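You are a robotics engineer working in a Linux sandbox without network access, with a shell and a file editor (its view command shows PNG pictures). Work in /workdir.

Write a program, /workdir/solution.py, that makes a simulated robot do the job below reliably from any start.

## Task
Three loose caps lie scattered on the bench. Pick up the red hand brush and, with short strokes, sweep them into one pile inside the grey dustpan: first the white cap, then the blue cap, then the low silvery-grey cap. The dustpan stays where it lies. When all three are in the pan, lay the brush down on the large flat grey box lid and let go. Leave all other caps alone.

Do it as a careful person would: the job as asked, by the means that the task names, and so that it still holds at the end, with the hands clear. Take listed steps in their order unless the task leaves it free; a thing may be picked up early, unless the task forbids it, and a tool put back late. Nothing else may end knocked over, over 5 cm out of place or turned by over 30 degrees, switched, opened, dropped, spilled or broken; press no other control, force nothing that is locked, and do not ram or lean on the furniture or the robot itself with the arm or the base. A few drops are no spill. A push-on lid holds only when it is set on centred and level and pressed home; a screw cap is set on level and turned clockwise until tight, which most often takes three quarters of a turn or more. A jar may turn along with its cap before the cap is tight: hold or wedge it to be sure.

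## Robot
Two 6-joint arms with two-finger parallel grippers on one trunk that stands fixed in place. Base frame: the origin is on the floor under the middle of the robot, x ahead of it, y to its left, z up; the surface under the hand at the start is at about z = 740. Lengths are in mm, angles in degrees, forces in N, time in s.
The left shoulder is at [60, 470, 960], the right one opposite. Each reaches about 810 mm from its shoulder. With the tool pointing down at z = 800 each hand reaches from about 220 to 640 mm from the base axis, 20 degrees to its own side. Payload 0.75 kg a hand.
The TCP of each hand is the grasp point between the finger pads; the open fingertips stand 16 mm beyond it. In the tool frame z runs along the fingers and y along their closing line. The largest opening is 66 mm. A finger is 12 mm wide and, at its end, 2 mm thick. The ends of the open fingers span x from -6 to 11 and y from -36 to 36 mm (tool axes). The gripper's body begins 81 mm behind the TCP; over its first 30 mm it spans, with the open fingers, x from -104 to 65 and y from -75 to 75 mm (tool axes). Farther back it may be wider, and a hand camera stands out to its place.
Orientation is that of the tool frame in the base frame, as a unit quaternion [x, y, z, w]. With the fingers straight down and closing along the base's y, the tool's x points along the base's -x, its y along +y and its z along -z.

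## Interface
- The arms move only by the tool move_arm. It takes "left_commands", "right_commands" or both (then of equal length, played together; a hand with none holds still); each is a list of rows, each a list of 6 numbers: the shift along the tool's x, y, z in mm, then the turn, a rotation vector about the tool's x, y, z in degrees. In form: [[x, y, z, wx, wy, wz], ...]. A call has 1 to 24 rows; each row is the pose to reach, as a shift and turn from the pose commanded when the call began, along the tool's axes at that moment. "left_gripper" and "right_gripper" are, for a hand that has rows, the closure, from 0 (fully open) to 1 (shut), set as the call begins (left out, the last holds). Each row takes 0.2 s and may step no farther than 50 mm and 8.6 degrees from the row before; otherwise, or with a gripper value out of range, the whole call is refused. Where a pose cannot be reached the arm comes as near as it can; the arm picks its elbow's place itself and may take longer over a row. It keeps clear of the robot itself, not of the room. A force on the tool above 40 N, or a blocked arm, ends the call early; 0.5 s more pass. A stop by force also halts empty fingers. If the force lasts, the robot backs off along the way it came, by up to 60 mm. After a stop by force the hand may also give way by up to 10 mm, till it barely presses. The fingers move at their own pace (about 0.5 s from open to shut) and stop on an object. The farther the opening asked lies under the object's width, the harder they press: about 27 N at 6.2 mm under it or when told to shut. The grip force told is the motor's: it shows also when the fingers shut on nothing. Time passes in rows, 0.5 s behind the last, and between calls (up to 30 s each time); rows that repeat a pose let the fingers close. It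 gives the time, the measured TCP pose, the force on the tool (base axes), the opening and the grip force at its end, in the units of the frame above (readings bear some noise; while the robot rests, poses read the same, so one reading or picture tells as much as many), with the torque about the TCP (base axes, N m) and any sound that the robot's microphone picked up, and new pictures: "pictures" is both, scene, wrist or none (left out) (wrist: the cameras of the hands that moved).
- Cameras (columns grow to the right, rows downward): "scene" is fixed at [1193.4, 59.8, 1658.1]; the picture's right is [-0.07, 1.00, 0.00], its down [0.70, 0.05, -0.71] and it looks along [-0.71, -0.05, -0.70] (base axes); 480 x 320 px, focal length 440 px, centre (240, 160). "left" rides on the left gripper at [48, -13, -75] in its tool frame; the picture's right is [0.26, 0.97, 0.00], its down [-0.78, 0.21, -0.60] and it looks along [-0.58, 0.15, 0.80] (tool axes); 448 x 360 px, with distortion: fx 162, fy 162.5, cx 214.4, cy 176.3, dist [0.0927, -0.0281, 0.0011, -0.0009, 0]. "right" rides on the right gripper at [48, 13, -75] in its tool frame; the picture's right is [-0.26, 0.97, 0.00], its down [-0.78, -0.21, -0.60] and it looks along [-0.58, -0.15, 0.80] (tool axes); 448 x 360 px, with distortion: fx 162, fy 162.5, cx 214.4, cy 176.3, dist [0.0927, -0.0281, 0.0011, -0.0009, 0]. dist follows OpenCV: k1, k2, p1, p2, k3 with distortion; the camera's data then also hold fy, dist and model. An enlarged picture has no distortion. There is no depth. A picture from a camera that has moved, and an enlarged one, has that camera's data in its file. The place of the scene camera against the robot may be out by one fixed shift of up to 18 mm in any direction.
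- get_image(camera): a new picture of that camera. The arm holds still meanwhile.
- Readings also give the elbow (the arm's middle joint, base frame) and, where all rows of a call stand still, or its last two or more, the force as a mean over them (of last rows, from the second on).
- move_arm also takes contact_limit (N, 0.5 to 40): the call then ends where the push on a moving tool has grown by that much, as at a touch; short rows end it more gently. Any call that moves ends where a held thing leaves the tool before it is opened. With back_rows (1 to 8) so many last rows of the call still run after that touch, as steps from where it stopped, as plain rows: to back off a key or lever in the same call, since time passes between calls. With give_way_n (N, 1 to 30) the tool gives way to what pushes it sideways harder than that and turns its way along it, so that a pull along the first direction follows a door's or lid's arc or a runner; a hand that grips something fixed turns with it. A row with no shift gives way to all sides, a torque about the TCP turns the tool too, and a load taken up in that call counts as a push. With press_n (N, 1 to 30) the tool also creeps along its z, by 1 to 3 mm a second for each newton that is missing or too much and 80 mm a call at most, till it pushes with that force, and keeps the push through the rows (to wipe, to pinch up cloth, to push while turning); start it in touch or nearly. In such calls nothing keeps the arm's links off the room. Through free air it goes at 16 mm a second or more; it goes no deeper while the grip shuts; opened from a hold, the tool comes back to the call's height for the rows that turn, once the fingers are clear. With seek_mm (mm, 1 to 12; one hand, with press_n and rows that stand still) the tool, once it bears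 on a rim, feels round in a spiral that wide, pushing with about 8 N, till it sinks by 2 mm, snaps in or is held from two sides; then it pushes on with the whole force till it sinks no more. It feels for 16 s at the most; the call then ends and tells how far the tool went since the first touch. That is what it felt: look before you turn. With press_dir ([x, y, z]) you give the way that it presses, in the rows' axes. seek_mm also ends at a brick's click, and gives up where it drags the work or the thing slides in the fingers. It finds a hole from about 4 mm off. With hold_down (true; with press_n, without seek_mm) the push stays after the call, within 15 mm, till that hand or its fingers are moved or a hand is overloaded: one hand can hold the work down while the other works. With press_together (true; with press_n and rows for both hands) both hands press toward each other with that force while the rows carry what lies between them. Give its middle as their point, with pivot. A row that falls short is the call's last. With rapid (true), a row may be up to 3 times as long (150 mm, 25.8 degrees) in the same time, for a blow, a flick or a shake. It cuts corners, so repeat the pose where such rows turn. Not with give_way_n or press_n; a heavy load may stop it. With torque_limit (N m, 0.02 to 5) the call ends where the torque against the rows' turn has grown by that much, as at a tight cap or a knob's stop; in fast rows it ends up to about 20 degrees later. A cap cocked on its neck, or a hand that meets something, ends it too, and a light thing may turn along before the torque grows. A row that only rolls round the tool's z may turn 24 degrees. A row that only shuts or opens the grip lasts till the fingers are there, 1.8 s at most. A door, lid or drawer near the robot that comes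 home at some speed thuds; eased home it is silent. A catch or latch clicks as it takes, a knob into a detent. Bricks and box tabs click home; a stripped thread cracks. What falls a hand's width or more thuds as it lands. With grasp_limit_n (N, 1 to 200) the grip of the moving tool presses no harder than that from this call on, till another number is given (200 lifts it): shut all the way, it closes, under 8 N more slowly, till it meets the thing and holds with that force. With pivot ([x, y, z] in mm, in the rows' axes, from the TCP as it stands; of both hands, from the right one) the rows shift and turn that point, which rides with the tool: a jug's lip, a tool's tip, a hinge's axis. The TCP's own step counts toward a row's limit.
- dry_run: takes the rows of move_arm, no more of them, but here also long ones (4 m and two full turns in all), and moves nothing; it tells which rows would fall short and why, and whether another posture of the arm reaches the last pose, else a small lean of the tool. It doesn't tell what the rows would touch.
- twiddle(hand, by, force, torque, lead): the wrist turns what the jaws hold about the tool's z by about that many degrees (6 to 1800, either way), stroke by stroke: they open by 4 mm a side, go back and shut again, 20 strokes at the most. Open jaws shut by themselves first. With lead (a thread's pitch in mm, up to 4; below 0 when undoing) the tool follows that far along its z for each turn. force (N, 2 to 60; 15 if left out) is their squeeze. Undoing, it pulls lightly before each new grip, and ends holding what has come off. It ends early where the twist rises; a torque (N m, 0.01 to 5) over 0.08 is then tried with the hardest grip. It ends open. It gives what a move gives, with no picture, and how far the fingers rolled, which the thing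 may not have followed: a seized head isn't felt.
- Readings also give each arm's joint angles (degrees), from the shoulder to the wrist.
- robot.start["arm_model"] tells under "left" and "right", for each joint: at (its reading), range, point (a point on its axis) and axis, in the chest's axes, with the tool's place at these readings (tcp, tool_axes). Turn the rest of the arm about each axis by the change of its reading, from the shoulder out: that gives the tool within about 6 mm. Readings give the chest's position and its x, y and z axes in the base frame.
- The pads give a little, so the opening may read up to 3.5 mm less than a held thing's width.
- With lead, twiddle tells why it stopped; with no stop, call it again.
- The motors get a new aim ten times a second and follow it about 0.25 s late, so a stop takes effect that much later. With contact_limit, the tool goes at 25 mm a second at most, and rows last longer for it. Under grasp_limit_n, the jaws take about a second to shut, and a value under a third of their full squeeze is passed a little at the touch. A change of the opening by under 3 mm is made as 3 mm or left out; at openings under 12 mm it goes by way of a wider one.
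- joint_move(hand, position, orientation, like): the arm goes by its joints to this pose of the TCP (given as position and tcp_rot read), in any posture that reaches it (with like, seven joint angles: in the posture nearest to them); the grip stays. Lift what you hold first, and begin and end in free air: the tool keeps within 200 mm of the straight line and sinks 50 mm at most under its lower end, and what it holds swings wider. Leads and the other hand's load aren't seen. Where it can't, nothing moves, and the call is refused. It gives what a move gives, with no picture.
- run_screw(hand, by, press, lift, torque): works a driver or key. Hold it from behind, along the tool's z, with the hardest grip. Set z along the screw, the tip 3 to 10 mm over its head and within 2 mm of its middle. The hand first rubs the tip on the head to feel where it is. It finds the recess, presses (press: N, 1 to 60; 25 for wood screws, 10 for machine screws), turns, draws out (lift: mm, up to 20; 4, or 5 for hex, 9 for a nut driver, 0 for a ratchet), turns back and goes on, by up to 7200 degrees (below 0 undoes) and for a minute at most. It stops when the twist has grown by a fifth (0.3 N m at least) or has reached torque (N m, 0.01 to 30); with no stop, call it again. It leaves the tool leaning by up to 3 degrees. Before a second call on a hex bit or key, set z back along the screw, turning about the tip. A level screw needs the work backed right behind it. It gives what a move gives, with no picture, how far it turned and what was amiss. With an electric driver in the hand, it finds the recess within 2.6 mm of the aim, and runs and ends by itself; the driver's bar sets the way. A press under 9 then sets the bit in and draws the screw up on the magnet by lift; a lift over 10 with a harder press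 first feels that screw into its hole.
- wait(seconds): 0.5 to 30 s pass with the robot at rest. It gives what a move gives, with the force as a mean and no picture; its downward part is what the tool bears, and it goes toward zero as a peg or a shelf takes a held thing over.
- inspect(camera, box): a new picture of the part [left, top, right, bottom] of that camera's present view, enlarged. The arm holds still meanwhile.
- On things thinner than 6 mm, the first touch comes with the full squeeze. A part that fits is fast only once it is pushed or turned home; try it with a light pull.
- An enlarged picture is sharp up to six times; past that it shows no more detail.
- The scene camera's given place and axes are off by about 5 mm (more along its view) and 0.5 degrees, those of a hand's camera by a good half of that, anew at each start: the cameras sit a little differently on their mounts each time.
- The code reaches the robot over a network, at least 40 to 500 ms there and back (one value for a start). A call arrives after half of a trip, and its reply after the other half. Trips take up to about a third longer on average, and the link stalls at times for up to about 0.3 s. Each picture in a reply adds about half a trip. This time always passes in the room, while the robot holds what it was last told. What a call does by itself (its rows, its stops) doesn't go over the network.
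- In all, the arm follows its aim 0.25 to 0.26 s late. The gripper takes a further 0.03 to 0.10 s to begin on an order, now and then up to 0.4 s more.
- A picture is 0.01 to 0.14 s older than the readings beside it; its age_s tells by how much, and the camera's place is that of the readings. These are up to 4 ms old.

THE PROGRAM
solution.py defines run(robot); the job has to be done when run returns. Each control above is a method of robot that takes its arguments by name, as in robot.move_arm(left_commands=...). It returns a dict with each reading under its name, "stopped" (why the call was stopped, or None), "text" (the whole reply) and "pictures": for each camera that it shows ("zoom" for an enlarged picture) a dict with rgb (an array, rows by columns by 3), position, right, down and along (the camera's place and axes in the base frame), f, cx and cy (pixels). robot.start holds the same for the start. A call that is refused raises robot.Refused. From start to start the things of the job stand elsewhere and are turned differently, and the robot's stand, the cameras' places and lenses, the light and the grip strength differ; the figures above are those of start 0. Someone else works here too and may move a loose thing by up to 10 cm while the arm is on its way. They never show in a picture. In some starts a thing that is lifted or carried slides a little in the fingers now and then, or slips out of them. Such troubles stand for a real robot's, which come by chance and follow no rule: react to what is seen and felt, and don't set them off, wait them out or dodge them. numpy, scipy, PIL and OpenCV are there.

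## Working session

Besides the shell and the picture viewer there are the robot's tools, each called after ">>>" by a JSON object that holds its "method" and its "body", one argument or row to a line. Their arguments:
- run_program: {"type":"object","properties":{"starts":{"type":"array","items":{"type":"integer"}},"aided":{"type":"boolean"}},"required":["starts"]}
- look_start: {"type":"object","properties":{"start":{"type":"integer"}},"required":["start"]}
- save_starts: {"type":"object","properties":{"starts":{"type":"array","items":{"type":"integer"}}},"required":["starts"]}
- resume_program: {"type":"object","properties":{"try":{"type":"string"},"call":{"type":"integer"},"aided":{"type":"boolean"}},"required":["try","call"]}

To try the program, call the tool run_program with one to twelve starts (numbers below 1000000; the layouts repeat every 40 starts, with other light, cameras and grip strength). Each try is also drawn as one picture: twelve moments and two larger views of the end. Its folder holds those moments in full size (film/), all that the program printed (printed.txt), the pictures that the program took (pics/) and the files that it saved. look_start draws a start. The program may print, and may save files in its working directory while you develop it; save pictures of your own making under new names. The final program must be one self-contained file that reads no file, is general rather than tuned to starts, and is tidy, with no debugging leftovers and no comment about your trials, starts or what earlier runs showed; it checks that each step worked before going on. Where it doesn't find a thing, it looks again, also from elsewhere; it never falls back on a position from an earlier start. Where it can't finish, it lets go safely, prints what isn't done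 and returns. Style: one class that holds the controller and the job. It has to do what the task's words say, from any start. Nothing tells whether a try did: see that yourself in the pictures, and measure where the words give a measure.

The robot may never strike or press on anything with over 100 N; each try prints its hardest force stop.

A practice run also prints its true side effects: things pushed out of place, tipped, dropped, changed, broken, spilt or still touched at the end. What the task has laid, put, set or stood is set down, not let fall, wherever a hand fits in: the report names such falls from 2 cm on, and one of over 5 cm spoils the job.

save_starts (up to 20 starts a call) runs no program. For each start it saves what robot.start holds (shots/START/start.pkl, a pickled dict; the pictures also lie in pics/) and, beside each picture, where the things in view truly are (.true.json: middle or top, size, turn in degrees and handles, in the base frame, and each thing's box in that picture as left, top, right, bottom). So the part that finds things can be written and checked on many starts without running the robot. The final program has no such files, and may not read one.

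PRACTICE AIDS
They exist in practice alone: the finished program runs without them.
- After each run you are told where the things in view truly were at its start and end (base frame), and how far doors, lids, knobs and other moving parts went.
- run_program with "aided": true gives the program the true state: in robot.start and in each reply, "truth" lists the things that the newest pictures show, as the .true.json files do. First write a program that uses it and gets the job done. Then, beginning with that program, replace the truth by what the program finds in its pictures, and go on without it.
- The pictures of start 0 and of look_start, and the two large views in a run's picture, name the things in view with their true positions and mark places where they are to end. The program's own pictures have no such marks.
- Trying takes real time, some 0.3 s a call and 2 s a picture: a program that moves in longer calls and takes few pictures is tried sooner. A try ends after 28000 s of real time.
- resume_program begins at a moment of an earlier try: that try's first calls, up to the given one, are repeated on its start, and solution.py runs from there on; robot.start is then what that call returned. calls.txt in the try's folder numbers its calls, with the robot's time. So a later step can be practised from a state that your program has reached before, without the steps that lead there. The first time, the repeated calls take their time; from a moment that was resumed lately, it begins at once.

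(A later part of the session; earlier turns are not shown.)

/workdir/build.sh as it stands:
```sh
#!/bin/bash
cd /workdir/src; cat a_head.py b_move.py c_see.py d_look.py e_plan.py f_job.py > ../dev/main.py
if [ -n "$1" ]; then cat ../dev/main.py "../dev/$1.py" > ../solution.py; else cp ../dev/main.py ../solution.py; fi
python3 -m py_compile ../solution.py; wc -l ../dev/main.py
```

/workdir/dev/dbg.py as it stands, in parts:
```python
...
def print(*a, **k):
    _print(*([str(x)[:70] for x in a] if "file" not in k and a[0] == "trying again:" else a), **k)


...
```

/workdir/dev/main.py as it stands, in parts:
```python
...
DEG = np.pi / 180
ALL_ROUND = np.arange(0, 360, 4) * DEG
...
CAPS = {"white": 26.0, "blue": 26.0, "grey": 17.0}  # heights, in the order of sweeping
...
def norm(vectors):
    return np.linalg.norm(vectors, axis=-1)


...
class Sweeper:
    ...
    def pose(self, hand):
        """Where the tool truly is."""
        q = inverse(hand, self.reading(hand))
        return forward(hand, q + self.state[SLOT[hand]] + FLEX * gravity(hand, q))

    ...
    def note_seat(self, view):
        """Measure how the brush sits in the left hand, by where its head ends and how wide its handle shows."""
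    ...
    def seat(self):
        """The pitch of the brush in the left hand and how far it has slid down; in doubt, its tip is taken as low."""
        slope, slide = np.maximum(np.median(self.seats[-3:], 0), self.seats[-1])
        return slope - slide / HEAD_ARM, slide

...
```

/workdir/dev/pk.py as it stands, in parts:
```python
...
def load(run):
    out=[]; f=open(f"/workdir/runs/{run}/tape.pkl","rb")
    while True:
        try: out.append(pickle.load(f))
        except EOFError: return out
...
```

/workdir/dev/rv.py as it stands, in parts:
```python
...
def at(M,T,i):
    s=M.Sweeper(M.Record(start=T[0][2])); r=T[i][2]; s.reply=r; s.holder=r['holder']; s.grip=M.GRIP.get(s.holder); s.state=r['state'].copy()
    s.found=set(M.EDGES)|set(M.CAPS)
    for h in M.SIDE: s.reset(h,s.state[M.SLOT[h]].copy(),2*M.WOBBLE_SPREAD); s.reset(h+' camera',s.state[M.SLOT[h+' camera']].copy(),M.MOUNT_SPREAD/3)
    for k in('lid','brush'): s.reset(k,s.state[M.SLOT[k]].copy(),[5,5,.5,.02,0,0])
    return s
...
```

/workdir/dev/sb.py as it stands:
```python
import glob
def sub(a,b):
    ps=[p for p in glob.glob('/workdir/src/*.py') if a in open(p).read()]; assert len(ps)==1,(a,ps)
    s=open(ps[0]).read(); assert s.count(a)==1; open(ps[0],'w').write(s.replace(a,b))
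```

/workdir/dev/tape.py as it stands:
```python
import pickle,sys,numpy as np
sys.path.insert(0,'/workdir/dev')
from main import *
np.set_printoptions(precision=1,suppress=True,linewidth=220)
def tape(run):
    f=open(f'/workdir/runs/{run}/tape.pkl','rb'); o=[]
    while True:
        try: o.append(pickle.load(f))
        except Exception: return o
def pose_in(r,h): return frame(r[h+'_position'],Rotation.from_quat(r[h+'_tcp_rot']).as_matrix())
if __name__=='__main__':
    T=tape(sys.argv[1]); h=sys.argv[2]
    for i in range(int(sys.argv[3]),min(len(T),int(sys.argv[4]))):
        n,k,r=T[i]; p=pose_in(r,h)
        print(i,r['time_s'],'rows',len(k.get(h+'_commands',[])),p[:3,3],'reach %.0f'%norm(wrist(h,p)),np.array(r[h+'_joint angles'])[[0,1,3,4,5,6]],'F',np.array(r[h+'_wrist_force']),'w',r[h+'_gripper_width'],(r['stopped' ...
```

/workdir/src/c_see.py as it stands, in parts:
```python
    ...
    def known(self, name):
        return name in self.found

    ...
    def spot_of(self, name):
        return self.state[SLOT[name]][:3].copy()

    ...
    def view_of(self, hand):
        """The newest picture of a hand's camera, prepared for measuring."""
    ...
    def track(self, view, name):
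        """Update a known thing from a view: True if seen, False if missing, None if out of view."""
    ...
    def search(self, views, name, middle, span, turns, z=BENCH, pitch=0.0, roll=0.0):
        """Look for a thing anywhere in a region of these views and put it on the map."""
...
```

```bash
cd /workdir/dev; cat > ed5.py <<'EOF'
from sb import sub
sub('''            if not self.known("lid"):
                self.search(right, "lid", (560, -300), (220, 300), np.arange(0, 180, 3) * DEG)
                for view, name in product(views, ("lid", "bench")):
                    if self.known(name) and (view.hand == "left") == (name == "lid"):
                        self.track(view, name)
''','''            for some, others in ((right, left), (left, right)):
                if not self.known("lid") and self.search(some, "lid", (560, -300), (220, 300), ALL_ROUND[:45]):
                    for view in others:
                        self.track(view, "lid")
            for view in right[-len(stations):] * self.known("bench"):
                self.track(view, "bench")
''')
EOF
cat > td.py <<'EOF'
from rv import *
import pickle
out=[]
for d in sorted(glob.glob('/workdir/runs/0[789]*_start*'))[int(sys.argv[1])::2]:
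    if not os.path.exists(d+'/tape.pkl') or int(os.path.basename(d)[:3])<76: continue
    T=tape(os.path.basename(d))
    if not T[0][2].get('truth'): continue
    i=9
    while i<len(T)-3:
        k,r=T[i][1],T[i][2]
        if k.get('grasp_limit_n')==10 and r['holder']=='left' and 'left_commands' in k and T[i+1][1].get('pictures') and 'grasp_limit_n' not in T[i+1][1]:
            j=i+1; seq=[]; s=at(N,T,j)
            while j<len(T) and 'grasp_limit_n' not in T[j][1]:
                r=T[j][2]
                if 'left' in (r.get('pictures') or {}):
                    s.reply=r; s.seats=[]; s.note_seat(s.view_of('left'))
                    b=[t for t in r['truth'] if 'brush' in t['name']]
                    br=s.pose('left')@np.linalg.inv(s.grip)
                    pitch=s.seat()[0]-np.arcsin(br[2,0])
                    seq.append((s.pose('left')[2,3]-801,s.seat()[1],pitch/N.DEG,r['left_gripper_width'],b[0]['centre'][2]-779 if b else np.nan,b[0].get('tilt',0) if b else np.nan,r['left_wrist_force'][2]))
                j+=1
            end=[t for t in T[min(j+2,len(T)-1)][2]['truth'] if 'brush' in t['name']]
            out.append((os.path.basename(d),i,np.array(seq),end[0].get('tilt',0) if end else -1)); i=j
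        i+=1
pickle.dump(out,open(f'td{sys.argv[1]}.pkl','wb'))
EOF
(OMP_NUM_THREADS=1 python3 td.py 0 &) ; OMP_NUM_THREADS=1 python3 td.py 1; sleep 15; cat > td2.py <<'EOF'
import pickle,numpy as np
np.set_printoptions(precision=0,suppress=True,linewidth=200)
P=pickle.load(open('td0.pkl','rb'))+pickle.load(open('td1.pkl','rb'))
print(len(P),'toppled',[(p[0],p[1],p[3]) for p in P if p[3]>20])
print(np.bincount([len(p[2]) for p in P]))
for p in P:
    q=p[2]
    if p[3]>20 or q[:-1,1].max()-q[-1,1]>9: print(p[0][4:],p[1],'end',p[3],'h',q[:,0],'slide',q[:,1],'pitch',q[:,2],'z',q[:,4],'w %.1f'%q[-1,3])
EOF
python3 td2.py | cut -c1-260 | head -50
```

```text
31 toppled [('098_start1025', 83, 90), ('098_start1030', 58, 90)]
[ 0  0  0  0  7 13  4  4  0  2  1]
start1025 117 end 0 h [22. 12. 11.  5. -0.  1.] slide [10. 10. 10.  4.  2.  0.] pitch [ 4.  1. -1. -1. -4.  1.] z [7. 0. 0. 0. 1. 0.] w 21.8
start1025 83 end 90 h [ 21.  10.   7.   2.  -2.  -8. -13. -19. -16.] slide [10. 12.  8.  2. -0. -6. -8. -8. -8.] pitch [ 5.  1.  1.  1.  0.  0. -1. -4. -4.] z [9. 0. 0. 0. 0. 0. 0. 0. 3.] w 32.8
start1025 155 end 0 h [22. 18. 16. 11.  5.  1.  2.] slide [16. 16. 16. 10.  4.  0. -0.] pitch [ 2.  1. -1. -0. -1. -3.  0.] z [2. 0. 0. 0. 0. 1. 0.] w 21.8
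start1030 97 end 0 h [25. 15. 13.  8.  4. -0.  1.] slide [14. 14. 12.  8.  4.  0.  2.] pitch [ 4.  0.  0. -1. -1. -2. -0.] z [9. 1. 0. 0. 0. 0. 1.] w 21.8
start1030 376 end 0 h [ 25.  16.  13.   9.   4.  -1.  -7. -15. -18. -18.] slide [16. 16. 16. 12.  8.  2. -4. -8. -8. -8.] pitch [ 4.  1.  0.  0. -1. -0. -1. -1. -3. -2.] z [9. 1. 0. 0. 0. 0. 0. 0. 0. 0.] w 18.8
start1030 58 end 90 h [ 24.  15.  13.   8.   4.  -2.  -7. -15. -12.] slide [14. 14. 14.  8.  4. -0. -4. -8. -8.] pitch [ 4.  1. -0. -0. -1. -1. -2. -4. -2.] z [8. 1. 0. 0. 0. 0. 0. 0. 2.] w 19.1
start1030 135 end 0 h [22. 18. 16. 11.  7.  2.  4.] slide [16. 16. 16. 12.  8.  4.  4.] pitch [ 2.  0. -0. -1. -2. -2. -0.] z [5. 1. 0. 0. 0. 0. 0.] w 21.8
```

```bash
cd /workdir/dev; ls -d ../runs/*/tape.pkl | wc -l; ls -d ../runs/*/tape.pkl | cut -d/ -f3 | cut -c1-3 | uniq -c | awk '{printf "%s:%s ",$2,$1}'; echo; sed -i 's/if p\[3\]>20 or q\[:-1,1\].max()-q\[-1,1\]>9: print/if not(p[3]>20 or q[:-1,1].max()-q[-1,1]>9): print/' td2.py; python3 td2.py | cut -c1-200 | sed 's/\.//g; s/  */ /g'
```

```text
287
028:2 029:4 030:2 031:1 032:1 033:3 034:2 035:4 036:8 037:3 038:2 039:12 040:3 041:3 042:2 043:2 044:3 045:3 046:3 047:2 048:2 050:3 051:12 052:1 053:12 054:3 055:4 056:12 057:4 058:8 059:4 060:4 061:6 062:4 063:12 064:6 065:8 067:5 073:1 074:3 075:3 076:12 077:12 078:12 079:12 080:12 081:12 082:6 083:4 084:6 088:12 089:1 093:2 098:2 
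31 toppled [('098_start1025', 83, 90), ('098_start1030', 58, 90)]
[ 0 0 0 0 7 13 4 4 0 2 1]
start1025 44 end 0 h [24 14 11 9 4 8] slide [12 10 10 8 4 6] pitch [ 4 1 0 -1 -4 1] z [8 1 0 0 1 1] w 218
start1025 68 end 0 h [22 19 19 19] slide [16 18 18 16] pitch [ 1 -0 -0 0] z [2 0 0 0] w 218
start1025 94 end 0 h [24 21 21 21] slide [18 18 18 18] pitch [1 0 0 0] z [2 0 0 0] w 218
start1025 144 end 0 h [22 15 13 14] slide [10 12 10 10] pitch [3 0 0 0] z [7 1 0 0] w 218
start1025 178 end 0 h [26 20 18 18 18] slide [14 14 14 14 14] pitch [3 1 1 0 1] z [6 1 0 0 0] w 218
start1025 207 end 0 h [26 17 16 15 15] slide [14 14 12 14 14] pitch [ 3 0 0 -1 -0] z [8 1 0 0 0] w 218
start1025 240 end 0 h [21 9 9 9] slide [6 6 6 6] pitch [ 4 -0 -1 -0] z [9 0 0 0] w 218
start1025 182 end 0 h [22 20 19 19] slide [12 14 14 12] pitch [ 1 -0 -1 -0] z [2 0 0 0] w 218
start1025 226 end 0 h [24 18 17 17] slide [12 12 12 12] pitch [ 2 -0 -1 -1] z [5 1 0 0] w 218
start1025 260 end 0 h [23 18 18 16 16] slide [14 14 12 12 14] pitch [ 2 1 0 -2 -2] z [4 0 0 0 0] w 218
start1025 279 end 0 h [11 5 5 5] slide [-0 -0 -0 -0] pitch [ 2 -1 -1 -1] z [5 0 0 0] w 218
start1030 35 end 0 h [23 20 18 17 17] slide [16 16 16 16 16] pitch [ 2 1 -0 -0 -1] z [4 1 0 0 0] w 218
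start1030 71 end 0 h [21 11 11 9 11] slide [10 12 12 12 10] pitch [ 4 0 0 -2 0] z [8 0 0 0 0] w 218
start1030 122 end 0 h [40 28 15 11 9 6 8] slide [10 8 8 8 8 8 8] pitch [ 9 5 1 0 -0 -3 -1] z [22 14 4 1 0 0 0] w 218
start1030 148 end 0 h [23 12 10 7 5 5] slide [10 12 12 10 6 8] pitch [ 5 1 -1 -2 -2 -2] z [10 1 0 0 0 0] w 218
start1030 179 end 0 h [28 19 18 14 11 12] slide [20 22 22 18 14 14] pitch [ 3 0 -0 -1 -2 -0] z [7 0 0 0 0 0] w 218
start1030 207 end 0 h [25 17 13 13 12] slide [14 14 14 14 14] pitch [ 4 2 0 -0 -0] z [9 3 0 0 0] w 218
start1030 234 end 0 h [24 20 17 18 17] slide [16 18 16 18 18] pitch [ 2 0 -0 -1 -1] z [5 2 0 0 0] w 218
start1030 261 end 0 h [25 16 14 13 13] slide [14 14 16 16 14] pitch [ 4 1 -0 -2 -1] z [8 1 0 0 0] w 218
start1030 309 end 0 h [29 19 16 16 16] slide [18 18 18 18 18] pitch [ 4 1 -0 -0 0] z [9 2 0 0 0] w 218
start1030 330 end 0 h [25 19 14 12 12] slide [14 14 16 14 14] pitch [ 4 2 -0 -1 -1] z [9 4 0 0 0] w 218
start1030 351 end 0 h [23 15 10 10 10] slide [12 12 12 12 12] pitch [ 4 1 -0 -1 -0] z [10 3 0 0 0] w 219
start1030 404 end 0 h [27 19 16 15 15] slide [18 20 20 18 18] pitch [ 4 1 0 -1 -1] z [8 2 0 0 0] w 218
start1030 428 end 0 h [21 13 11 11 11] slide [14 14 14 14 14] pitch [ 3 1 0 -0 -0] z [7 1 0 0 0] w 218
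```

```bash
cd /workdir/dev; python3 - <<'EOF'
from tape import *
import glob,os
d=sorted(glob.glob('/workdir/runs/088_*'))[0]; T=tape(os.path.basename(d))
print(T[0][2].keys()); print([(i,k.get('grasp_limit_n'),r.get('holder'),k.get('pictures')) for i,(n,k,r) in enumerate(T) if 'grasp_limit_n' in k])
EOF
```

```text
dict_keys(['stopped', 'text', 'time_s', 'left_position', 'left_tcp_rot', 'left_wrist_force', 'left_moment', 'left_gripper_width', 'left_gripper_force', 'left_joint angles', 'left_elbow', 'right_position', 'right_tcp_rot', 'right_wrist_force', 'right_moment', 'right_gripper_width', 'right_gripper_force', 'right_joint angles', 'right_elbow', 'chest position', 'chest axes', 'pictures', 'arm_model'])
[(12, 200, None, None), (17, 10.0, 'right', None), (27, 200, None, None), (28, 200, None, 'wrist'), (34, 200, None, None), (36, 10.0, 'left', None), (37, 200, 'left', 'wrist'), (108, 10.0, 'left', None), (113, 200, None, None), (114, 200, None, None), (122, 200, None, None), (123, 200, None, None), (125, 200, None, None), (130, 10.0, 'right', None), (135, 200, None, None), (136, 200, None, 'wrist')]
```

```bash
cd /workdir/dev; sed -i "/if not T\[0\]\[2\].get('truth'): continue/d; s/in r\['truth'\] if/in r.get('truth',[]) if/; s/\[2\]\['truth'\] if/[2].get('truth',[]) if/" td.py; (OMP_NUM_THREADS=1 python3 td.py 0 &) ; OMP_NUM_THREADS=1 python3 td.py 1; sleep 25; cat > td2.py <<'EOF'
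import pickle,numpy as np
np.set_printoptions(precision=0,suppress=True,linewidth=200)
P=pickle.load(open('td0.pkl','rb'))+pickle.load(open('td1.pkl','rb'))
print(len(P),'toppled',[(p[0],p[1],p[3]) for p in P if p[3]>20])
print(np.bincount([len(p[2]) for p in P]))
for p in P:
    q=p[2]
    if len(q)<2 or p[0][-4:] in('1025','1030'): continue
    trig=[i for i in range(len(q)-1) if q[:i+1,1].max()-q[i,1]>4.5 and q[i,2]<3]
    if trig or p[3]>20: print(p[0][:3],p[0][9:],p[1],'end',p[3],'trig',trig[:1],'h',q[:,0],'slide',q[:,1],'pitch',q[:,2],'z',q[:,4] if np.isfinite(q[0,4]) else '','w %.1f'%q[-1,3])
EOF
python3 td2.py | cut -c1-220 | sed 's/\. / /g; s/\.\]/]/g; s/  */ /g' | head -50
```

```text
243 toppled [('098_start1025', 83, 90), ('098_start1030', 58, 90)]
[ 0 0 0 9 92 109 14 10 6 2 1]
076 501 361 end -1 trig [3] h [23 12 10 6 6 6] slide [12 12 14 8 8 8] pitch [ 5 1 -0 -1 -2 -1] z w 22.0
076 505 190 end -1 trig [3] h [25 15 13 8 4 -2 1] slide [12 14 12 8 4 -0 0] pitch [ 4 1 1 0 -1 -3 1] z w 21.8
076 509 127 end -1 trig [4] h [25 16 13 10 5 0 -5 -3] slide [14 14 14 12 8 2 -2 -2] pitch [ 4 1 -0 -1 -1 -2 -2 0] z w 21.8
077 522 147 end -1 trig [4] h [23 16 14 11 4 6] slide [12 10 12 8 4 4] pitch [ 3 1 -0 -1 -3 -0] z w 21.8
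079 545 174 end -1 trig [3] h [27 18 15 11 7 0 4] slide [16 16 16 12 8 2 2] pitch [ 4 1 0 -1 -2 -3 1] z w 21.8
081 565 433 end -1 trig [4] h [24 20 18 14 10 5 8] slide [18 20 20 18 12 8 8] pitch [ 2 0 -0 -2 -2 -2 0] z w 21.8
081 569 209 end -1 trig [3] h [28 15 14 8 3 4] slide [14 16 16 10 6 6] pitch [ 5 -0 -1 -2 -4 0] z w 21.8
084 844 135 end -1 trig [4] h [27 14 11 7 3 -3 -7 -4] slide [14 14 14 10 8 0 -2 -2] pitch [ 6 2 0 -0 -1 -1 -4 1] z w 21.8
084 844 266 end -1 trig [4] h [ 23 12 8 5 -0 -5 -10 -6] slide [10 10 12 10 4 -0 -4 -4] pitch [ 6 3 1 -0 0 -1 -3 1] z w 21.8
084 844 295 end -1 trig [4] h [25 14 12 10 5 1 -3 -3] slide [14 14 14 12 8 4 -0 -0] pitch [ 4 1 -0 -1 -0 -1 -1 -2] z w 21.8
084 844 329 end -1 trig [4] h [26 14 12 10 4 -0 3] slide [14 16 16 14 8 4 4] pitch [ 5 1 -0 -1 -2 -3 1] z w 21.8
084 844 448 end -1 trig [4] h [26 14 11 8 2 -2 -7 -4] slide [16 16 16 14 8 4 0 -0] pitch [ 6 2 1 0 0 -0 -3 1] z w 21.8
084 844 491 end -1 trig [4] h [26 14 10 7 3 -2 -8 -6] slide [14 14 14 12 8 4 -0 -0] pitch [ 6 2 0 -1 -0 -1 -3 0] z w 21.8
084 844 521 end -1 trig [4] h [27 14 11 7 4 6] slide [16 16 16 12 10 10] pitch [ 5 1 0 -2 -3 1] z w 21.8
088 742 50 end -1 trig [3] h [23 12 9 5 -1 0] slide [10 10 10 6 0 2] pitch [ 4 1 -1 -1 -3 -0] z w 21.8
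```

```bash
cd /workdir/dev; cat >> ed5.py <<'EOF'
sub('''        The hand then stays behind. The right hand also feels the push; the left one's camera sees the head lift.
        """
        watched = hand == "left"
        height, pitch, lags, forces = 11 + watched * self.seat()[1], 0, [], []
''','''        The hand then stays behind. The right hand also feels the push; the left one's camera sees the head lift,
        or the handle slide up between the fingers.
        """
        watched = hand == "left"
        height, pitch, lags, forces, slides = 11 + watched * self.seat()[1], 0, [], [], []
''')
sub('''            if pitch < 3 * DEG and lags[-1] - min(lags[0], 0) > (4.5 if lags[-1] > lags[-2:][0] + 3 else 9):
                break
''','''            slides.append(self.seat()[1])
            behind = lags[-1] - min(lags[0], 0) > (4.5 if lags[-1] > lags[-2:][0] + 3 else 9)
            if pitch < 3 * DEG and (behind or slides[-1] < max(slides) - 4.5):
                break
''')
sub('''            price += norm(spots - near[:3, 3]) / 250''','''            apart = norm(points[:, body[:, 1] == 0, None, :2] - [self.spot_of(name)[:2] for name in CAPS])
            price += np.maximum(0, 100 - apart.min((1, 2))) / 30  # a toppling brush would fling a cap away
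            price += norm(spots - near[:3, 3]) / 250''')
EOF
PYTHONPATH=. python3 ed5.py; cd ..; ./build.sh dbg; awk 'length>120' src/*.py; grep -n "self.seats" src/*.py
```

```text
1844 ../dev/main.py
src/b_move.py:18:        self.seats, self.casts = [], []  # how each picture showed the brush in the left hand, and its colour cast
src/d_look.py:186:        self.seats.append((slope, slide + 3.5))  # the handle's corners make it look that much nearer
src/d_look.py:190:        slope, slide = np.maximum(np.median(self.seats[-3:], 0), self.seats[-1])
src/f_job.py:45:        self.holder, self.grip, self.seats = hand, grip, [(0, 0)]
src/f_job.py:57:        self.seats = []
src/f_job.py:74:                self.seats = []
```

>>> {"method": "run_program", "body": {
  "starts": [1025,1030],
  "aided": true
}}

```text
start 1025: the program ran to its end; ended at 577 s after 175 calls; force stops 0; side effects: none; picture: runs/099_start1025/film.png
truly, at the start (base frame, mm): hand brush middle [320.0, -291.0, 779.0], turned 32.0 degrees; ribbed cap middle [614.0, 99.0, 753.0], turned -161.0 degrees; dustpan middle [604.0, 387.0, 772.0], turned 165.0 degrees; ribbed cap middle [400.0, 110.0, 753.0], turned -90.0 degrees; short-shot cap middle [293.0, 202.0, 748.0], turned -39.0 degrees; packing box lid middle [590.0, -190.0, 749.0], turned -90.0 degrees
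truly, at the end (base frame, mm): hand brush middle [595.0, -195.0, 797.0], turned -120.0 degrees; ribbed cap middle [583.0, 404.0, 757.0], turned -138.0 degrees; dustpan middle [609.0, 387.0, 772.0], turned 166.0 degrees; ribbed cap middle [549.0, 355.0, 757.0], turned -102.0 degrees; short-shot cap middle [526.0, 408.0, 753.0], turned -61.0 degrees; packing box lid middle [590.0, -190.0, 749.0], turned -90.0 degrees; marker pen middle [490.0, -550.0, 749.0], turned -70.0 degrees; sponge middle [590.0, -540.0, 756.0]
truly, parts that move: mould release spray button slides from 0 (shut) to 3 (open) mm: -0 at the start, -0 to -0 on the way, -0 at the end; mould cleaner spray button slides from 0 (shut) to 3 (open) mm: -0 at the start, -0 to -0 on the way, -0 at the end; right bench drawer slides from 0 (shut) to 360 (open) mm: 0 at the start, 0 to 0 on the way, 0 at the end; power off button slides from 0 (shut) to 3 (open) mm: -0 at the start, -0 to -0 on the way, -0 at the end; power on button slides from 0 (shut) to 3 (open) mm: -0 at the start, -0 to -0 on the way, -0 at the end; emergency stop button slides from 0 (shut) to 6 (open) mm: 0 at the start, 0 to 0 on the way, 0 at the end
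trying again: the brush left the hand
calls 175 swept 3 laid True wall 539

start 1030: the program ran to its end; ended at 922 s after 346 calls; force stops 0; side effects: none; picture: runs/099_start1030/film.png
truly, at the start (base frame, mm): hand brush middle [266.0, -277.0, 779.0], turned 71.0 degrees; ribbed cap middle [556.0, -84.0, 753.0], turned 59.0 degrees; dustpan middle [611.0, 285.0, 772.0], turned 121.0 degrees; ribbed cap middle [380.0, 3.0, 753.0], turned 20.0 degrees; short-shot cap middle [320.0, 110.0, 748.0], turned 33.0 degrees; packing box lid middle [561.0, -350.0, 749.0], turned -90.0 degrees; left bench drawer middle [333.0, 150.0, 616.0], slid to 0.0 (shut 0.0, open 360.0)
truly, at the end (base frame, mm): hand brush middle [556.0, -345.0, 797.0], turned 106.0 degrees; ribbed cap middle [598.0, 307.0, 757.0], turned 116.0 degrees; dustpan middle [611.0, 285.0, 772.0], turned 121.0 degrees; ribbed cap middle [554.0, 345.0, 757.0], turned 70.0 degrees; short-shot cap middle [598.0, 382.0, 753.0], turned 66.0 degrees; packing box lid middle [561.0, -350.0, 749.0], turned -90.0 degrees; marker pen middle [490.0, -650.0, 749.0], turned -70.0 degrees; sponge middle [590.0, -640.0, 756.0]
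truly, parts that move: left bench drawer slides from 0 (shut) to 360 (open) mm: 0 at the start, 0 to 0 on the way, 0 at the end; right bench drawer slides from 0 (shut) to 360 (open) mm: 0 at the start, 0 to 0 on the way, 0 at the end; mould cleaner spray button slides from 0 (shut) to 3 (open) mm: -0 at the start, -0 to -0 on the way, -0 at the end
calls 346 swept 3 laid True wall 801
```

```bash
cd /workdir; cat dev/tdrop.py | tail -45; ./build.sh tdrop
```

```text
def run(robot):
    t = time.time(); s = Sweeper(Tape(robot)); s.robot.me = s
    try:
        s.work()
    except Exception:
        log(traceback.format_exc()); print("CRASH", traceback.format_exc().splitlines()[-3:])
    print(f"calls {s.robot.n} swept {len(s.swept)} laid {s.laid} wall {time.time() - t:.0f}")


def brush_truth(self):
    t = [t for t in self.robot.truth if t["name"] == "hand brush"]
    if not t: return "no truth"
    t = t[0]; h = np.array(t["handles"][0]); pan = self.pose_of("pan")
    return (f"true tilt {t['tilt']} yaw {t['yaw']:.0f} centre z {t['centre'][2] - BENCH:.0f} handle z {h[2] - BENCH:.0f} in pan frame c{local(pan, t['centre'])[:2].round()} h{local(pan, h)[:2].round()}"
            f" est r{self.state[SLOT['brush']][5] / DEG:.0f} p{self.state[SLOT['brush']][4] / DEG:.0f} handle err {(apply(self.pose_of('brush'), (-84, 0, 63)) - h).round()}")


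traced("find_brush", lambda self, r: "@@ " + brush_truth(self))
traced("hang_and_lay", lambda self, r, *a: "@@")
traced("roll_over", lambda self, r, *a: f"@@ {r}")
traced("clasp", lambda self, r, hand, *a, **k: f"@@ {hand} w {self.opening(hand):.1f} " + brush_truth(self))


def work(self):
    self.survey(); rng = np.random.default_rng(int(self.spot_of("pan")[0] * 1000)); good = 0
    for trial in range(6):
        try:
            self.persist(lambda: self.get_brush("left"), lambda: self.holder == "left", 6)
        except RuntimeError as e:
            log("@@ FAILED", e); print("failed:", e); break
        good = trial
        if trial == 5: break
        for _ in range(2000):
            at = apply(self.pose_of("pan"), (rng.uniform(-80, 330), rng.uniform(-200, 200), 0)) * [1, 1, 0] + [0, 0, BENCH]
            brush = frame(at, rot_z(rng.uniform(-np.pi, np.pi))) @ frame([-30, 0, 0])
            pose = self.aloft("left", brush @ self.grip)
            if self.edge_room(apply(brush, [(-60, 0, 0), (30, 0, 0), (130, 0, 0)])).min() > 60 and reachable("left", pose, self.grip): break
        try:
            self.fly("left", pose)
            log("@@ DROP", self.robot.n, local(self.pose_of("pan"), at)[:2].round())
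            self.set_grip("left", 30)
        except InterruptedError: pass
        if self.holder: self.note_fall()
    print("recovered", good, "of", good + (good < 5))
Sweeper.work = work
1844 ../dev/main.py
```

>>> {"method": "run_program", "body": {
  "starts": [30,5,22,16],
  "aided": true
}}

```text
start 30: the program ran to its end; ended at 96 s after 35 calls; force stops 0; side effects: none; picture: runs/100_start30/film.png
truly, at the start (base frame, mm): hand brush middle [266.0, -277.0, 779.0], turned 71.0 degrees; ribbed cap middle [556.0, -84.0, 753.0], turned 59.0 degrees; dustpan middle [611.0, 285.0, 772.0], turned 121.0 degrees; ribbed cap middle [380.0, 3.0, 753.0], turned 20.0 degrees; short-shot cap middle [320.0, 110.0, 748.0], turned 33.0 degrees; packing box lid middle [561.0, -350.0, 749.0], turned -90.0 degrees; left bench drawer middle [333.0, 150.0, 616.0], slid to 0.0 (shut 0.0, open 360.0)
truly, at the end (base frame, mm): hand brush middle [669.0, 249.0, 802.0], turned -55.0 degrees; ribbed cap middle [556.0, -84.0, 753.0], turned 59.0 degrees; dustpan middle [608.0, 284.0, 772.0], turned 120.0 degrees; ribbed cap middle [380.0, 3.0, 753.0], turned 20.0 degrees; short-shot cap middle [320.0, 110.0, 748.0], turned 33.0 degrees; packing box lid middle [561.0, -350.0, 749.0], turned -90.0 degrees; marker pen middle [490.0, -650.0, 749.0], turned -70.0 degrees; sponge middle [590.0, -640.0, 756.0]
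truly, parts that move: left bench drawer slides from 0 (shut) to 360 (open) mm: 0 at the start, 0 to 0 on the way, 0 at the end; right bench drawer slides from 0 (shut) to 360 (open) mm: 0 at the start, 0 to 0 on the way, 0 at the end; mould cleaner spray button slides from 0 (shut) to 3 (open) mm: -0 at the start, -0 to -0 on the way, -0 at the end
failed: no hand reaches the brush
recovered 0 of 1
calls 35 swept 0 laid False wall 90

start 5: the program ran to its end; ended at 541 s after 201 calls; force stops 1, the hardest at 40 N; side effects: hand brush is still touched; hand brush was dropped, not set down; picture: runs/100_start5/film.png
truly, at the start (base frame, mm): hand brush middle [254.0, -257.0, 779.0], turned -87.0 degrees; ribbed cap middle [623.0, -106.0, 753.0], turned 93.0 degrees; dustpan middle [584.0, 315.0, 772.0], turned -33.0 degrees; ribbed cap middle [411.0, 12.0, 753.0], turned 108.0 degrees; short-shot cap middle [247.0, 86.0, 748.0], turned 105.0 degrees; packing box lid middle [480.0, -322.0, 749.0], turned 162.0 degrees; left bench drawer middle [333.0, 150.0, 616.0], slid to 0.0 (shut 0.0, open 360.0)
truly, at the end (base frame, mm): hand brush middle [635.0, 264.0, 900.0], turned -53.0 degrees; ribbed cap middle [623.0, -106.0, 753.0], turned 93.0 degrees; dustpan middle [620.0, 307.0, 772.0], turned -34.0 degrees; ribbed cap middle [411.0, 12.0, 753.0], turned 108.0 degrees; short-shot cap middle [247.0, 86.0, 748.0], turned 105.0 degrees; packing box lid middle [480.0, -322.0, 749.0], turned 162.0 degrees; marker pen middle [490.0, -650.0, 749.0], turned -70.0 degrees; sponge middle [590.0, -640.0, 756.0]
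truly, parts that move: left bench drawer slides from 0 (shut) to 360 (open) mm: 0 at the start, 0 to 0 on the way, 0 at the end; right bench drawer slides from 0 (shut) to 360 (open) mm: 0 at the start, 0 to 0 on the way, 0 at the end; mould cleaner spray button slides from 0 (shut) to 3 (open) mm: -0 at the start, -0 to -0 on the way, -0 at the end
trying again: stopped in row 9 (left hand): the force on the tool passed its limit a
trying again: the brush isn't where it was
trying again: the grip missed the brush
trying again: the brush isn't where it was
trying again: the brush isn't where it was
recovered 5 of 5
calls 201 swept 0 laid False wall 301

start 22: the program ran to its end; ended at 540 s after 203 calls; force stops 0; side effects: hand brush is still touched; hand brush was dropped, not set down; picture: runs/100_start22/film.png
truly, at the start (base frame, mm): hand brush middle [424.0, -251.0, 779.0], turned -97.0 degrees; ribbed cap middle [584.0, 71.0, 753.0], turned 178.0 degrees; dustpan middle [616.0, 387.0, 772.0], turned -160.0 degrees; ribbed cap middle [410.0, 91.0, 753.0], turned -116.0 degrees; short-shot cap middle [310.0, 151.0, 748.0], turned 83.0 degrees; packing box lid middle [590.0, -240.0, 749.0], turned -90.0 degrees; left bench drawer middle [333.0, 200.0, 616.0], slid to 0.0 (shut 0.0, open 360.0)
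truly, at the end (base frame, mm): hand brush middle [339.0, 392.0, 903.0], turned -91.0 degrees; ribbed cap middle [579.0, 3.0, 753.0], turned 137.0 degrees; dustpan middle [620.0, 395.0, 772.0], turned -163.0 degrees; ribbed cap middle [476.0, -42.0, 753.0], turned -122.0 degrees; short-shot cap middle [297.0, 144.0, 748.0], turned 82.0 degrees; packing box lid middle [590.0, -240.0, 749.0], turned -90.0 degrees; marker pen middle [490.0, -600.0, 749.0], turned -70.0 degrees; sponge middle [590.0, -590.0, 756.0]
truly, parts that move: left bench drawer slides from 0 (shut) to 360 (open) mm: 0 at the start, 0 to 0 on the way, 0 at the end; right bench drawer slides from 0 (shut) to 360 (open) mm: 0 at the start, 0 to 0 on the way, 0 at the end; mould cleaner spray button slides from 0 (shut) to 3 (open) mm: -0 at the start, -0 to -0 on the way, -0 at the end
trying again: the brush left the hand
recovered 5 of 5
calls 203 swept 0 laid False wall 434

start 16: the program ran to its end; ended at 861 s after 326 calls; force stops 0; side effects: dustpan was pushed out of place; hand brush is still touched; hand brush was dropped, not set down; picture: runs/100_start16/film.png
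truly, at the start (base frame, mm): hand brush middle [307.0, -410.0, 779.0], turned 82.0 degrees; ribbed cap middle [571.0, -78.0, 753.0], turned 91.0 degrees; dustpan middle [655.0, 259.0, 772.0], turned -171.0 degrees; ribbed cap middle [383.0, -41.0, 753.0], turned -110.0 degrees; short-shot cap middle [253.0, 49.0, 748.0], turned 157.0 degrees; packing box lid middle [557.0, -316.0, 749.0], turned 93.0 degrees
truly, at the end (base frame, mm): hand brush middle [328.0, 26.0, 895.0], turned -121.0 degrees; ribbed cap middle [593.0, -61.0, 753.0], turned 134.0 degrees; dustpan middle [627.0, 128.0, 772.0], turned 128.0 degrees; ribbed cap middle [329.0, -78.0, 769.0], turned -102.0 degrees; short-shot cap middle [253.0, 49.0, 748.0], turned 157.0 degrees; packing box lid middle [558.0, -318.0, 749.0], turned 93.0 degrees; marker pen middle [490.0, -700.0, 749.0], turned -70.0 degrees
truly, parts that move: mould cleaner spray button slides from 0 (shut) to 3 (open) mm: -0 at the start, -0 to -0 on the way, -0 at the end; right bench drawer slides from 0 (shut) to 360 (open) mm: 0 at the start, 0 to 0 on the way, 0 at the end
trying again: the brush left the hand
trying again: the brush isn't where it was
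trying again: the brush left the hand
trying again: the brush left the hand
trying again: the brush left the hand
trying again: the brush left the hand
recovered 5 of 5
calls 326 swept 0 laid False wall 512
```

```bash
cd /workdir/dev; grep "@@\|raised\|STOP" ../runs/100_start16/log.txt | cut -c1-175; python3 - <<'EOF'
from tape import *
T=tape('100_start16'); last=None
for i,(n,k,r) in enumerate(T):
    p=[t for t in r.get('truth',[]) if t['name']=='dustpan']
    if p:
        c=np.array([*p[0]['centre'],p[0]['yaw']])
        if last is not None and abs(c-last).max()>4: print(i,c,r['holder'])
        last=c
EOF
```

```text
[12 48s] clasp @@ right w 35.7 true tilt 0 yaw 82 centre z 39 handle z 63 in pan frame c[-273. -602.] h[-297. -683.] est r0 p2 handle err [-9. -3.  2.]
[29 81s] clasp @@ left w 21.6 true tilt 0 yaw -74 centre z 39 handle z 63 in pan frame c[-217. -354.] h[-227. -270.] est r0 p2 handle err [-3. -6.  3.]
@@ DROP 33 [  5. -99.]
[36 97s] find_brush @@ true tilt 90 yaw -64 centre z 18 handle z 18 in pan frame c[-34.  74.] h[-83. 148.] est r90 p1 handle err [ 0. -6.  3.]
[42 115s] clasp @@ left w 30.6 true tilt 89 yaw -63 centre z 18 handle z 18 in pan frame c[-38.  74.] h[-88. 147.] est r90 p2 handle err [ 5. -5.  2.]
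[48 126s] roll_over @@ True
[50 131s] find_brush @@ true tilt 177 yaw -63 centre z 30 handle z 11 in pan frame c[-71.  65.] h[-98. 147.] est r180 p3 handle err [-1. -8.  1.]
[55 148s] clasp @@ left w 21.9 true tilt 177 yaw -62 centre z 30 handle z 11 in pan frame c[-72.  65.] h[-100.  146.] est r180 p3 handle err [ 2. -7.  0.]
   STOPPED 56 stopped in row 7 (left hand): the held thing left 
[56 150s] hang_and_lay @@
[58 155s] find_brush @@ true tilt 177 yaw -61 centre z 30 handle z 11 in pan frame c[-74.  81.] h[-105.  162.] est r-90 p-0 handle err [  55. -129.    7.]
[60 162s] clasp raised the brush isn't where it was
[60 162s] roll_over raised the brush isn't where it was
[62 166s] find_brush @@ true tilt 177 yaw -61 centre z 30 handle z 11 in pan frame c[-75.  82.] h[-106.  164.] est r180 p3 handle err [ 1. -6. -1.]
[66 178s] clasp @@ left w 21.9 true tilt 177 yaw -61 centre z 30 handle z 11 in pan frame c[-76.  82.] h[-105.  163.] est r180 p3 handle err [ 1. -7. -0.]
[74 198s] hang_and_lay @@
[76 204s] find_brush @@ true tilt 0 yaw -105 centre z 39 handle z 63 in pan frame c[-95.  59.] h[-61. 137.] est r0 p2 handle err [-1. -6.  3.]
[80 215s] clasp @@ left w 21.6 true tilt 0 yaw -104 centre z 39 handle z 63 in pan frame c[-97.  59.] h[-64. 138.] est r0 p2 handle err [ 2. -6.  2.]
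@@ DROP 84 [93. 22.]
[87 230s] find_brush @@ true tilt 0 yaw -17 centre z 43 handle z 68 in pan frame c[67. 44.] h[-9. 81.] est r0 p2 handle err [ 1. -7.  2.]
[92 247s] clasp @@ left w 19.8 true tilt 0 yaw -17 centre z 43 handle z 68 in pan frame c[67. 44.] h[-9. 80.] est r0 p2 handle err [ 0. -7.  2.]
   STOPPED 93 stopped in row 11 (left hand): the held thing left
[93 250s] hang_and_lay @@
[96 258s] find_brush @@ true tilt 174 yaw 152 centre z 36 handle z 21 in pan frame c[36. 21.] h[105. -29.] est r180 p4 handle err [ -4. -12.  -9.]
[101 273s] clasp @@ left w 22.2 true tilt 174 yaw 150 centre z 36 handle z 20 in pan frame c[34. 20.] h[103. -35.] est r180 p3 handle err [ 4. -9. -9.]
   STOPPED 102 stopped in row 15 (left hand): the held thing left
[102 277s] hang_and_lay @@
[104 284s] find_brush @@ true tilt 176 yaw 153 centre z 33 handle z 16 in pan frame c[55.  2.] h[124. -49.] est r180 p4 handle err [-4. -6. -2.]
[109 299s] clasp @@ left w 22.2 true tilt 176 yaw 152 centre z 33 handle z 16 in pan frame c[55.  1.] h[124. -51.] est r180 p4 handle err [-3. -6. -1.]
[119 327s] hang_and_lay @@
[121 334s] find_brush @@ true tilt 0 yaw -75 centre z 39 handle z 63 in pan frame c[-95.  -5.] h[-104.   79.] est r0 p3 handle err [-2. -7.  3.]
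[125 343s] clasp @@ left w 21.6 true tilt 0 yaw -74 centre z 39 handle z 63 in pan frame c[-95.  -6.] h[-105.   79.] est r0 p3 handle err [-1. -7.  3.]
@@ DROP 129 [ 10. -55.]
[132 359s] find_brush @@ true tilt 90 yaw 28 centre z 18 handle z 18 in pan frame c[-58.   5.] h[-146.   -0.] est r-90 p1 handle err [-6. -5.  1.]
[137 374s] clasp @@ left w 30.6 true tilt 90 yaw 27 centre z 19 handle z 20 in pan frame c[-58.   8.] h[-147.    4.] est r-90 p1 handle err [-3. -9. -2.]
[143 385s] roll_over @@ True
[145 391s] find_brush @@ true tilt 177 yaw 27 centre z 30 handle z 11 in pan frame c[-71.  43.] h[-152.   15.] est r180 p4 handle err [-3. -5.  1.]
[150 406s] clasp @@ left w 21.9 true tilt 177 yaw 27 centre z 30 handle z 11 in pan frame c[-71.  43.] h[-153.   16.] est r180 p3 handle err [-1. -6.  2.]
[158 424s] hang_and_lay @@
[160 431s] find_brush @@ true tilt 0 yaw -104 centre z 39 handle z 63 in pan frame c[-96.  19.] h[-63.  98.] est r0 p3 handle err [-5. -9.  4.]
[164 441s] clasp @@ left w 21.6 true tilt 0 yaw -103 centre z 39 handle z 63 in pan frame c[-97.  20.] h[-66.  98.] est r0 p3 handle err [-1. -8.  4.]
@@ DROP 168 [-25.  -1.]
[171 455s] find_brush @@ true tilt 90 yaw -50 centre z 20 handle z 15 in pan frame c[-70.  20.] h[-135.   79.] est r90 p-2 handle err [ 3. -7.  1.]
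[176 469s] clasp @@ left w 30.6 true tilt 90 yaw -48 centre z 22 handle z 18 in pan frame c[-73.  19.] h[-139.   76.] est r90 p-2 handle err [ 6. -1. -2.]
[182 479s] roll_over @@ True
[184 485s] find_brush @@ true tilt 90 yaw -45 centre z 20 handle z 15 in pan frame c[-72.  18.] h[-142.   72.] est r90 p-1 handle err [-0. -8.  1.]
[189 502s] clasp @@ left w 22.5 true tilt 90 yaw -48 centre z 20 handle z 15 in pan frame c[-79.  14.] h[-145.   71.] est r90 p-1 handle err [ 1. -7.  1.]
[197 523s] hang_and_lay @@
[199 529s] find_brush @@ true tilt 90 yaw -71 centre z 18 handle z 18 in pan frame c[-97. -43.] h[-88.  45.] est r-90 p1 handle err [ 1. -7.  0.]
[204 541s] clasp @@ left w 30.9 true tilt 88 yaw -75 centre z 19 handle z 19 in pan frame c[-93. -43.] h[-78.  45.] est r-90 p1 handle err [-9. -9. -1.]
[210 551s] roll_over @@ True
[212 556s] find_brush @@ true tilt 154 yaw -75 centre z 34 handle z 16 in pan frame c[-73. -47.] h[-73.  40.] est r180 p3 handle err [-2. -8. -4.]
[217 569s] clasp @@ left w 27.0 true tilt 156 yaw -74 centre z 34 handle z 15 in pan frame c[-74. -47.] h[-76.  40.] est r180 p4 handle err [ 1. -7. -2.]
   STOPPED 218 stopped in row 5 (left hand): the held thing left 
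[218 572s] hang_and_lay @@
[220 576s] find_brush @@ true tilt 177 yaw -78 centre z 30 handle z 11 in pan frame c[-83. -48.] h[-88.  38.] est r180 p3 handle err [-3. -8. -0.]
[225 594s] clasp @@ left w 21.9 true tilt 177 yaw -78 centre z 31 handle z 11 in pan frame c[-83. -48.] h[-88.  38.] est r180 p3 handle err [ 0. -8.  0.]
[233 611s] hang_and_lay @@
[236 620s] find_brush @@ true tilt 0 yaw 76 centre z 39 handle z 63 in pan frame c[-114.   31.] h[-146.  -48.] est r0 p2 handle err [-3. -4.  3.]
[240 631s] clasp @@ left w 21.6 true tilt 0 yaw 76 centre z 39 handle z 63 in pan frame c[-114.   31.] h[-147.  -47.] est r0 p2 handle err [-2. -5.  3.]
@@ DROP 245 [ -10. -181.]
[248 650s] find_brush @@ true tilt 90 yaw -55 centre z 18 handle z 18 in pan frame c[  25. -107.] h[ 38. -20.] est r-90 p-0 handle err [-3. -9. -1.]
[254 667s] clasp @@ left w 30.6 true tilt 89 yaw -56 centre z 19 handle z 20 in pan frame c[  27. -108.] h[ 41. -22.] est r-90 p-0 handle err [ -6. -11.  -3.]
[260 678s] roll_over @@ True
[262 684s] find_brush @@ true tilt 177 yaw -56 centre z 30 handle z 11 in pan frame c[  59. -108.] h[ 49. -22.] est r180 p3 handle err [-3. -8. -1.]
[267 696s] clasp @@ left w 21.9 true tilt 177 yaw -56 centre z 30 handle z 11 in pan frame c[  58. -107.] h[ 49. -22.] est r180 p3 handle err [-3. -8. -0.]
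   STOPPED 272 stopped in row 14 (left hand): the held thing left
[272 711s] hang_and_lay @@
[274 718s] find_brush @@ true tilt 90 yaw -95 centre z 18 handle z 18 in pan frame c[ -39. -132.] h[ 26. -74.] est r-90 p1 handle err [-2. -9. -1.]
[274 718s] roll_over @@ False
[279 738s] clasp @@ left w 21.9 true tilt 90 yaw -95 centre z 18 handle z 18 in pan frame c[ -39. -132.] h[ 26. -74.] est r-90 p1 handle err [-2. -9. -1.]
[288 759s] hang_and_lay @@
[290 764s] find_brush @@ true tilt 110 yaw -51 centre z 24 handle z 16 in pan frame c[  -8. -160.] h[-47. -81.] est r90 p-1 handle err [-3. -9.  0.]
[295 780s] clasp @@ left w 21.6 true tilt 139 yaw -49 centre z 33 handle z 17 in pan frame c[ -18. -163.] h[-54. -83.] est r90 p-1 handle err [ 1. -4. -1.]
[301 790s] roll_over @@ True
[303 796s] find_brush @@ true tilt 177 yaw -47 centre z 30 handle z 11 in pan frame c[ -38. -171.] h[-61. -89.] est r180 p3 handle err [-3. -6. -0.]
[308 814s] clasp @@ left w 21.9 true tilt 177 yaw -48 centre z 30 handle z 11 in pan frame c[ -38. -172.] h[-60. -88.] est r180 p2 handle err [-4. -8.  0.]
[317 836s] hang_and_lay @@
[319 844s] find_brush @@ true tilt 0 yaw -121 centre z 39 handle z 63 in pan frame c[-100. -105.] h[-28. -60.] est r0 p2 handle err [-5. -6.  3.]
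[323 856s] clasp @@ left w 21.9 true tilt 2 yaw -120 centre z 39 handle z 63 in pan frame c[-102. -102.] h[-31. -56.] est r0 p2 handle err [-2. -8.  4.]
110 [624. 134. 772. 127.] left
```

```bash
cd /workdir/dev; python3 tape.py 100_start16 left 106 114 | cut -c1-170; python3 - <<'EOF'
from tape import *
T=tape('100_start16')
for i in range(106,114):
    r=T[i][2]
    print(i,[(t['name'][:5],t['centre'],t['yaw'],t.get('tilt')) for t in r['truth'] if t['name'] in('dustpan','hand brush')], r['text'][-90:].replace('\n',' ') if 'sound' in r['text'] or 'hear' in r['text'] else '')
EOF
```

```text
106 290.5 rows 4 [545.6 295.6 966.7] reach 567 [  13.8   38.    52.3   15.6   95.  -105. ] F [-20.8   6.1  -4.7] w 65.7 
107 294.1 rows 14 [636.4 180.5 861.4] reach 582 [27.2 54.1 43.3 -2.  62.2  0.5] F [-22.9  11.7   0.4] w 43.8 
108 296.3 rows 8 [639.2 176.8 761.1] reach 580 [27.4 63.1 45.3 -2.2 51.2  1.4] F [-6.7  3.7  8.9] w 43.5 
109 298.9 rows 3 [638.5 173.5 761.1] reach 579 [27.7 63.2 45.2 -2.3 50.9  1.6] F [-4.5  2.   9.1] w 22.2 
110 304.3 rows 24 [540.6  91.  873. ] reach 587 [ 27.5  57.1  40.1  35.8  78.6 -85.9] F [ 1.6 -0.8 -8.7] w 21.9 
111 309.7 rows 24 [ 487.6  252.5 1094.7] reach 568 [ 27.4  22.6  52.1  -1.   99.6 -11.3] F [-18.    9.4 -13.3] w 21.9 
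112 310.7 rows 2 [ 473.5  265.  1093.8] reach 569 [ 27.3  23.   51.5  -2.2 105.4   1. ] F [-11.6   6.5  -8.5] w 21.9 
113 311.9 rows 3 [ 473.   265.7 1093.7] reach 569 [ 27.3  23.2  51.2  -2.3 105.9   1.2] F [-19.4  10.  -14.6] w 21.6 
106 [('hand ', [538.0, 234.0, 773.0], 153.0, 176), ('dustp', [655.0, 259.0, 772.0], -171.0, 0)] 
107 [('hand ', [538.0, 234.0, 773.0], 153.0, 176), ('dustp', [655.0, 259.0, 772.0], -171.0, 0)] 
108 [('hand ', [538.0, 234.0, 773.0], 153.0, 176), ('dustp', [655.0, 259.0, 772.0], -171.0, 0)] 
109 [('hand ', [537.0, 232.0, 773.0], 152.0, 176), ('dustp', [655.0, 260.0, 772.0], -171.0, 0)] 
110 [('hand ', [576.0, 201.0, 836.0], 73.0, 150), ('dustp', [624.0, 134.0, 772.0], 127.0, 0)] 
111 [('hand ', [454.0, 280.0, 966.0], 139.0, 94), ('dustp', [621.0, 131.0, 772.0], 128.0, 0)] 
112 [('hand ', [434.0, 285.0, 965.0], 151.0, 94), ('dustp', [621.0, 131.0, 772.0], 128.0, 0)] 
113 [('hand ', [434.0, 286.0, 965.0], 150.0, 94), ('dustp', [621.0, 131.0, 772.0], 128.0, 0)] 
```

```bash
cd /workdir; ./build.sh; awk 'length>120' src/*.py; cp -r src src_101; cp solution.py solution_101.py; tail -5 solution.py
```

```text
1844 ../dev/main.py
                print("the hands haven't withdrawn yet:", trouble)


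def run(robot):
    Sweeper(robot).work()
```

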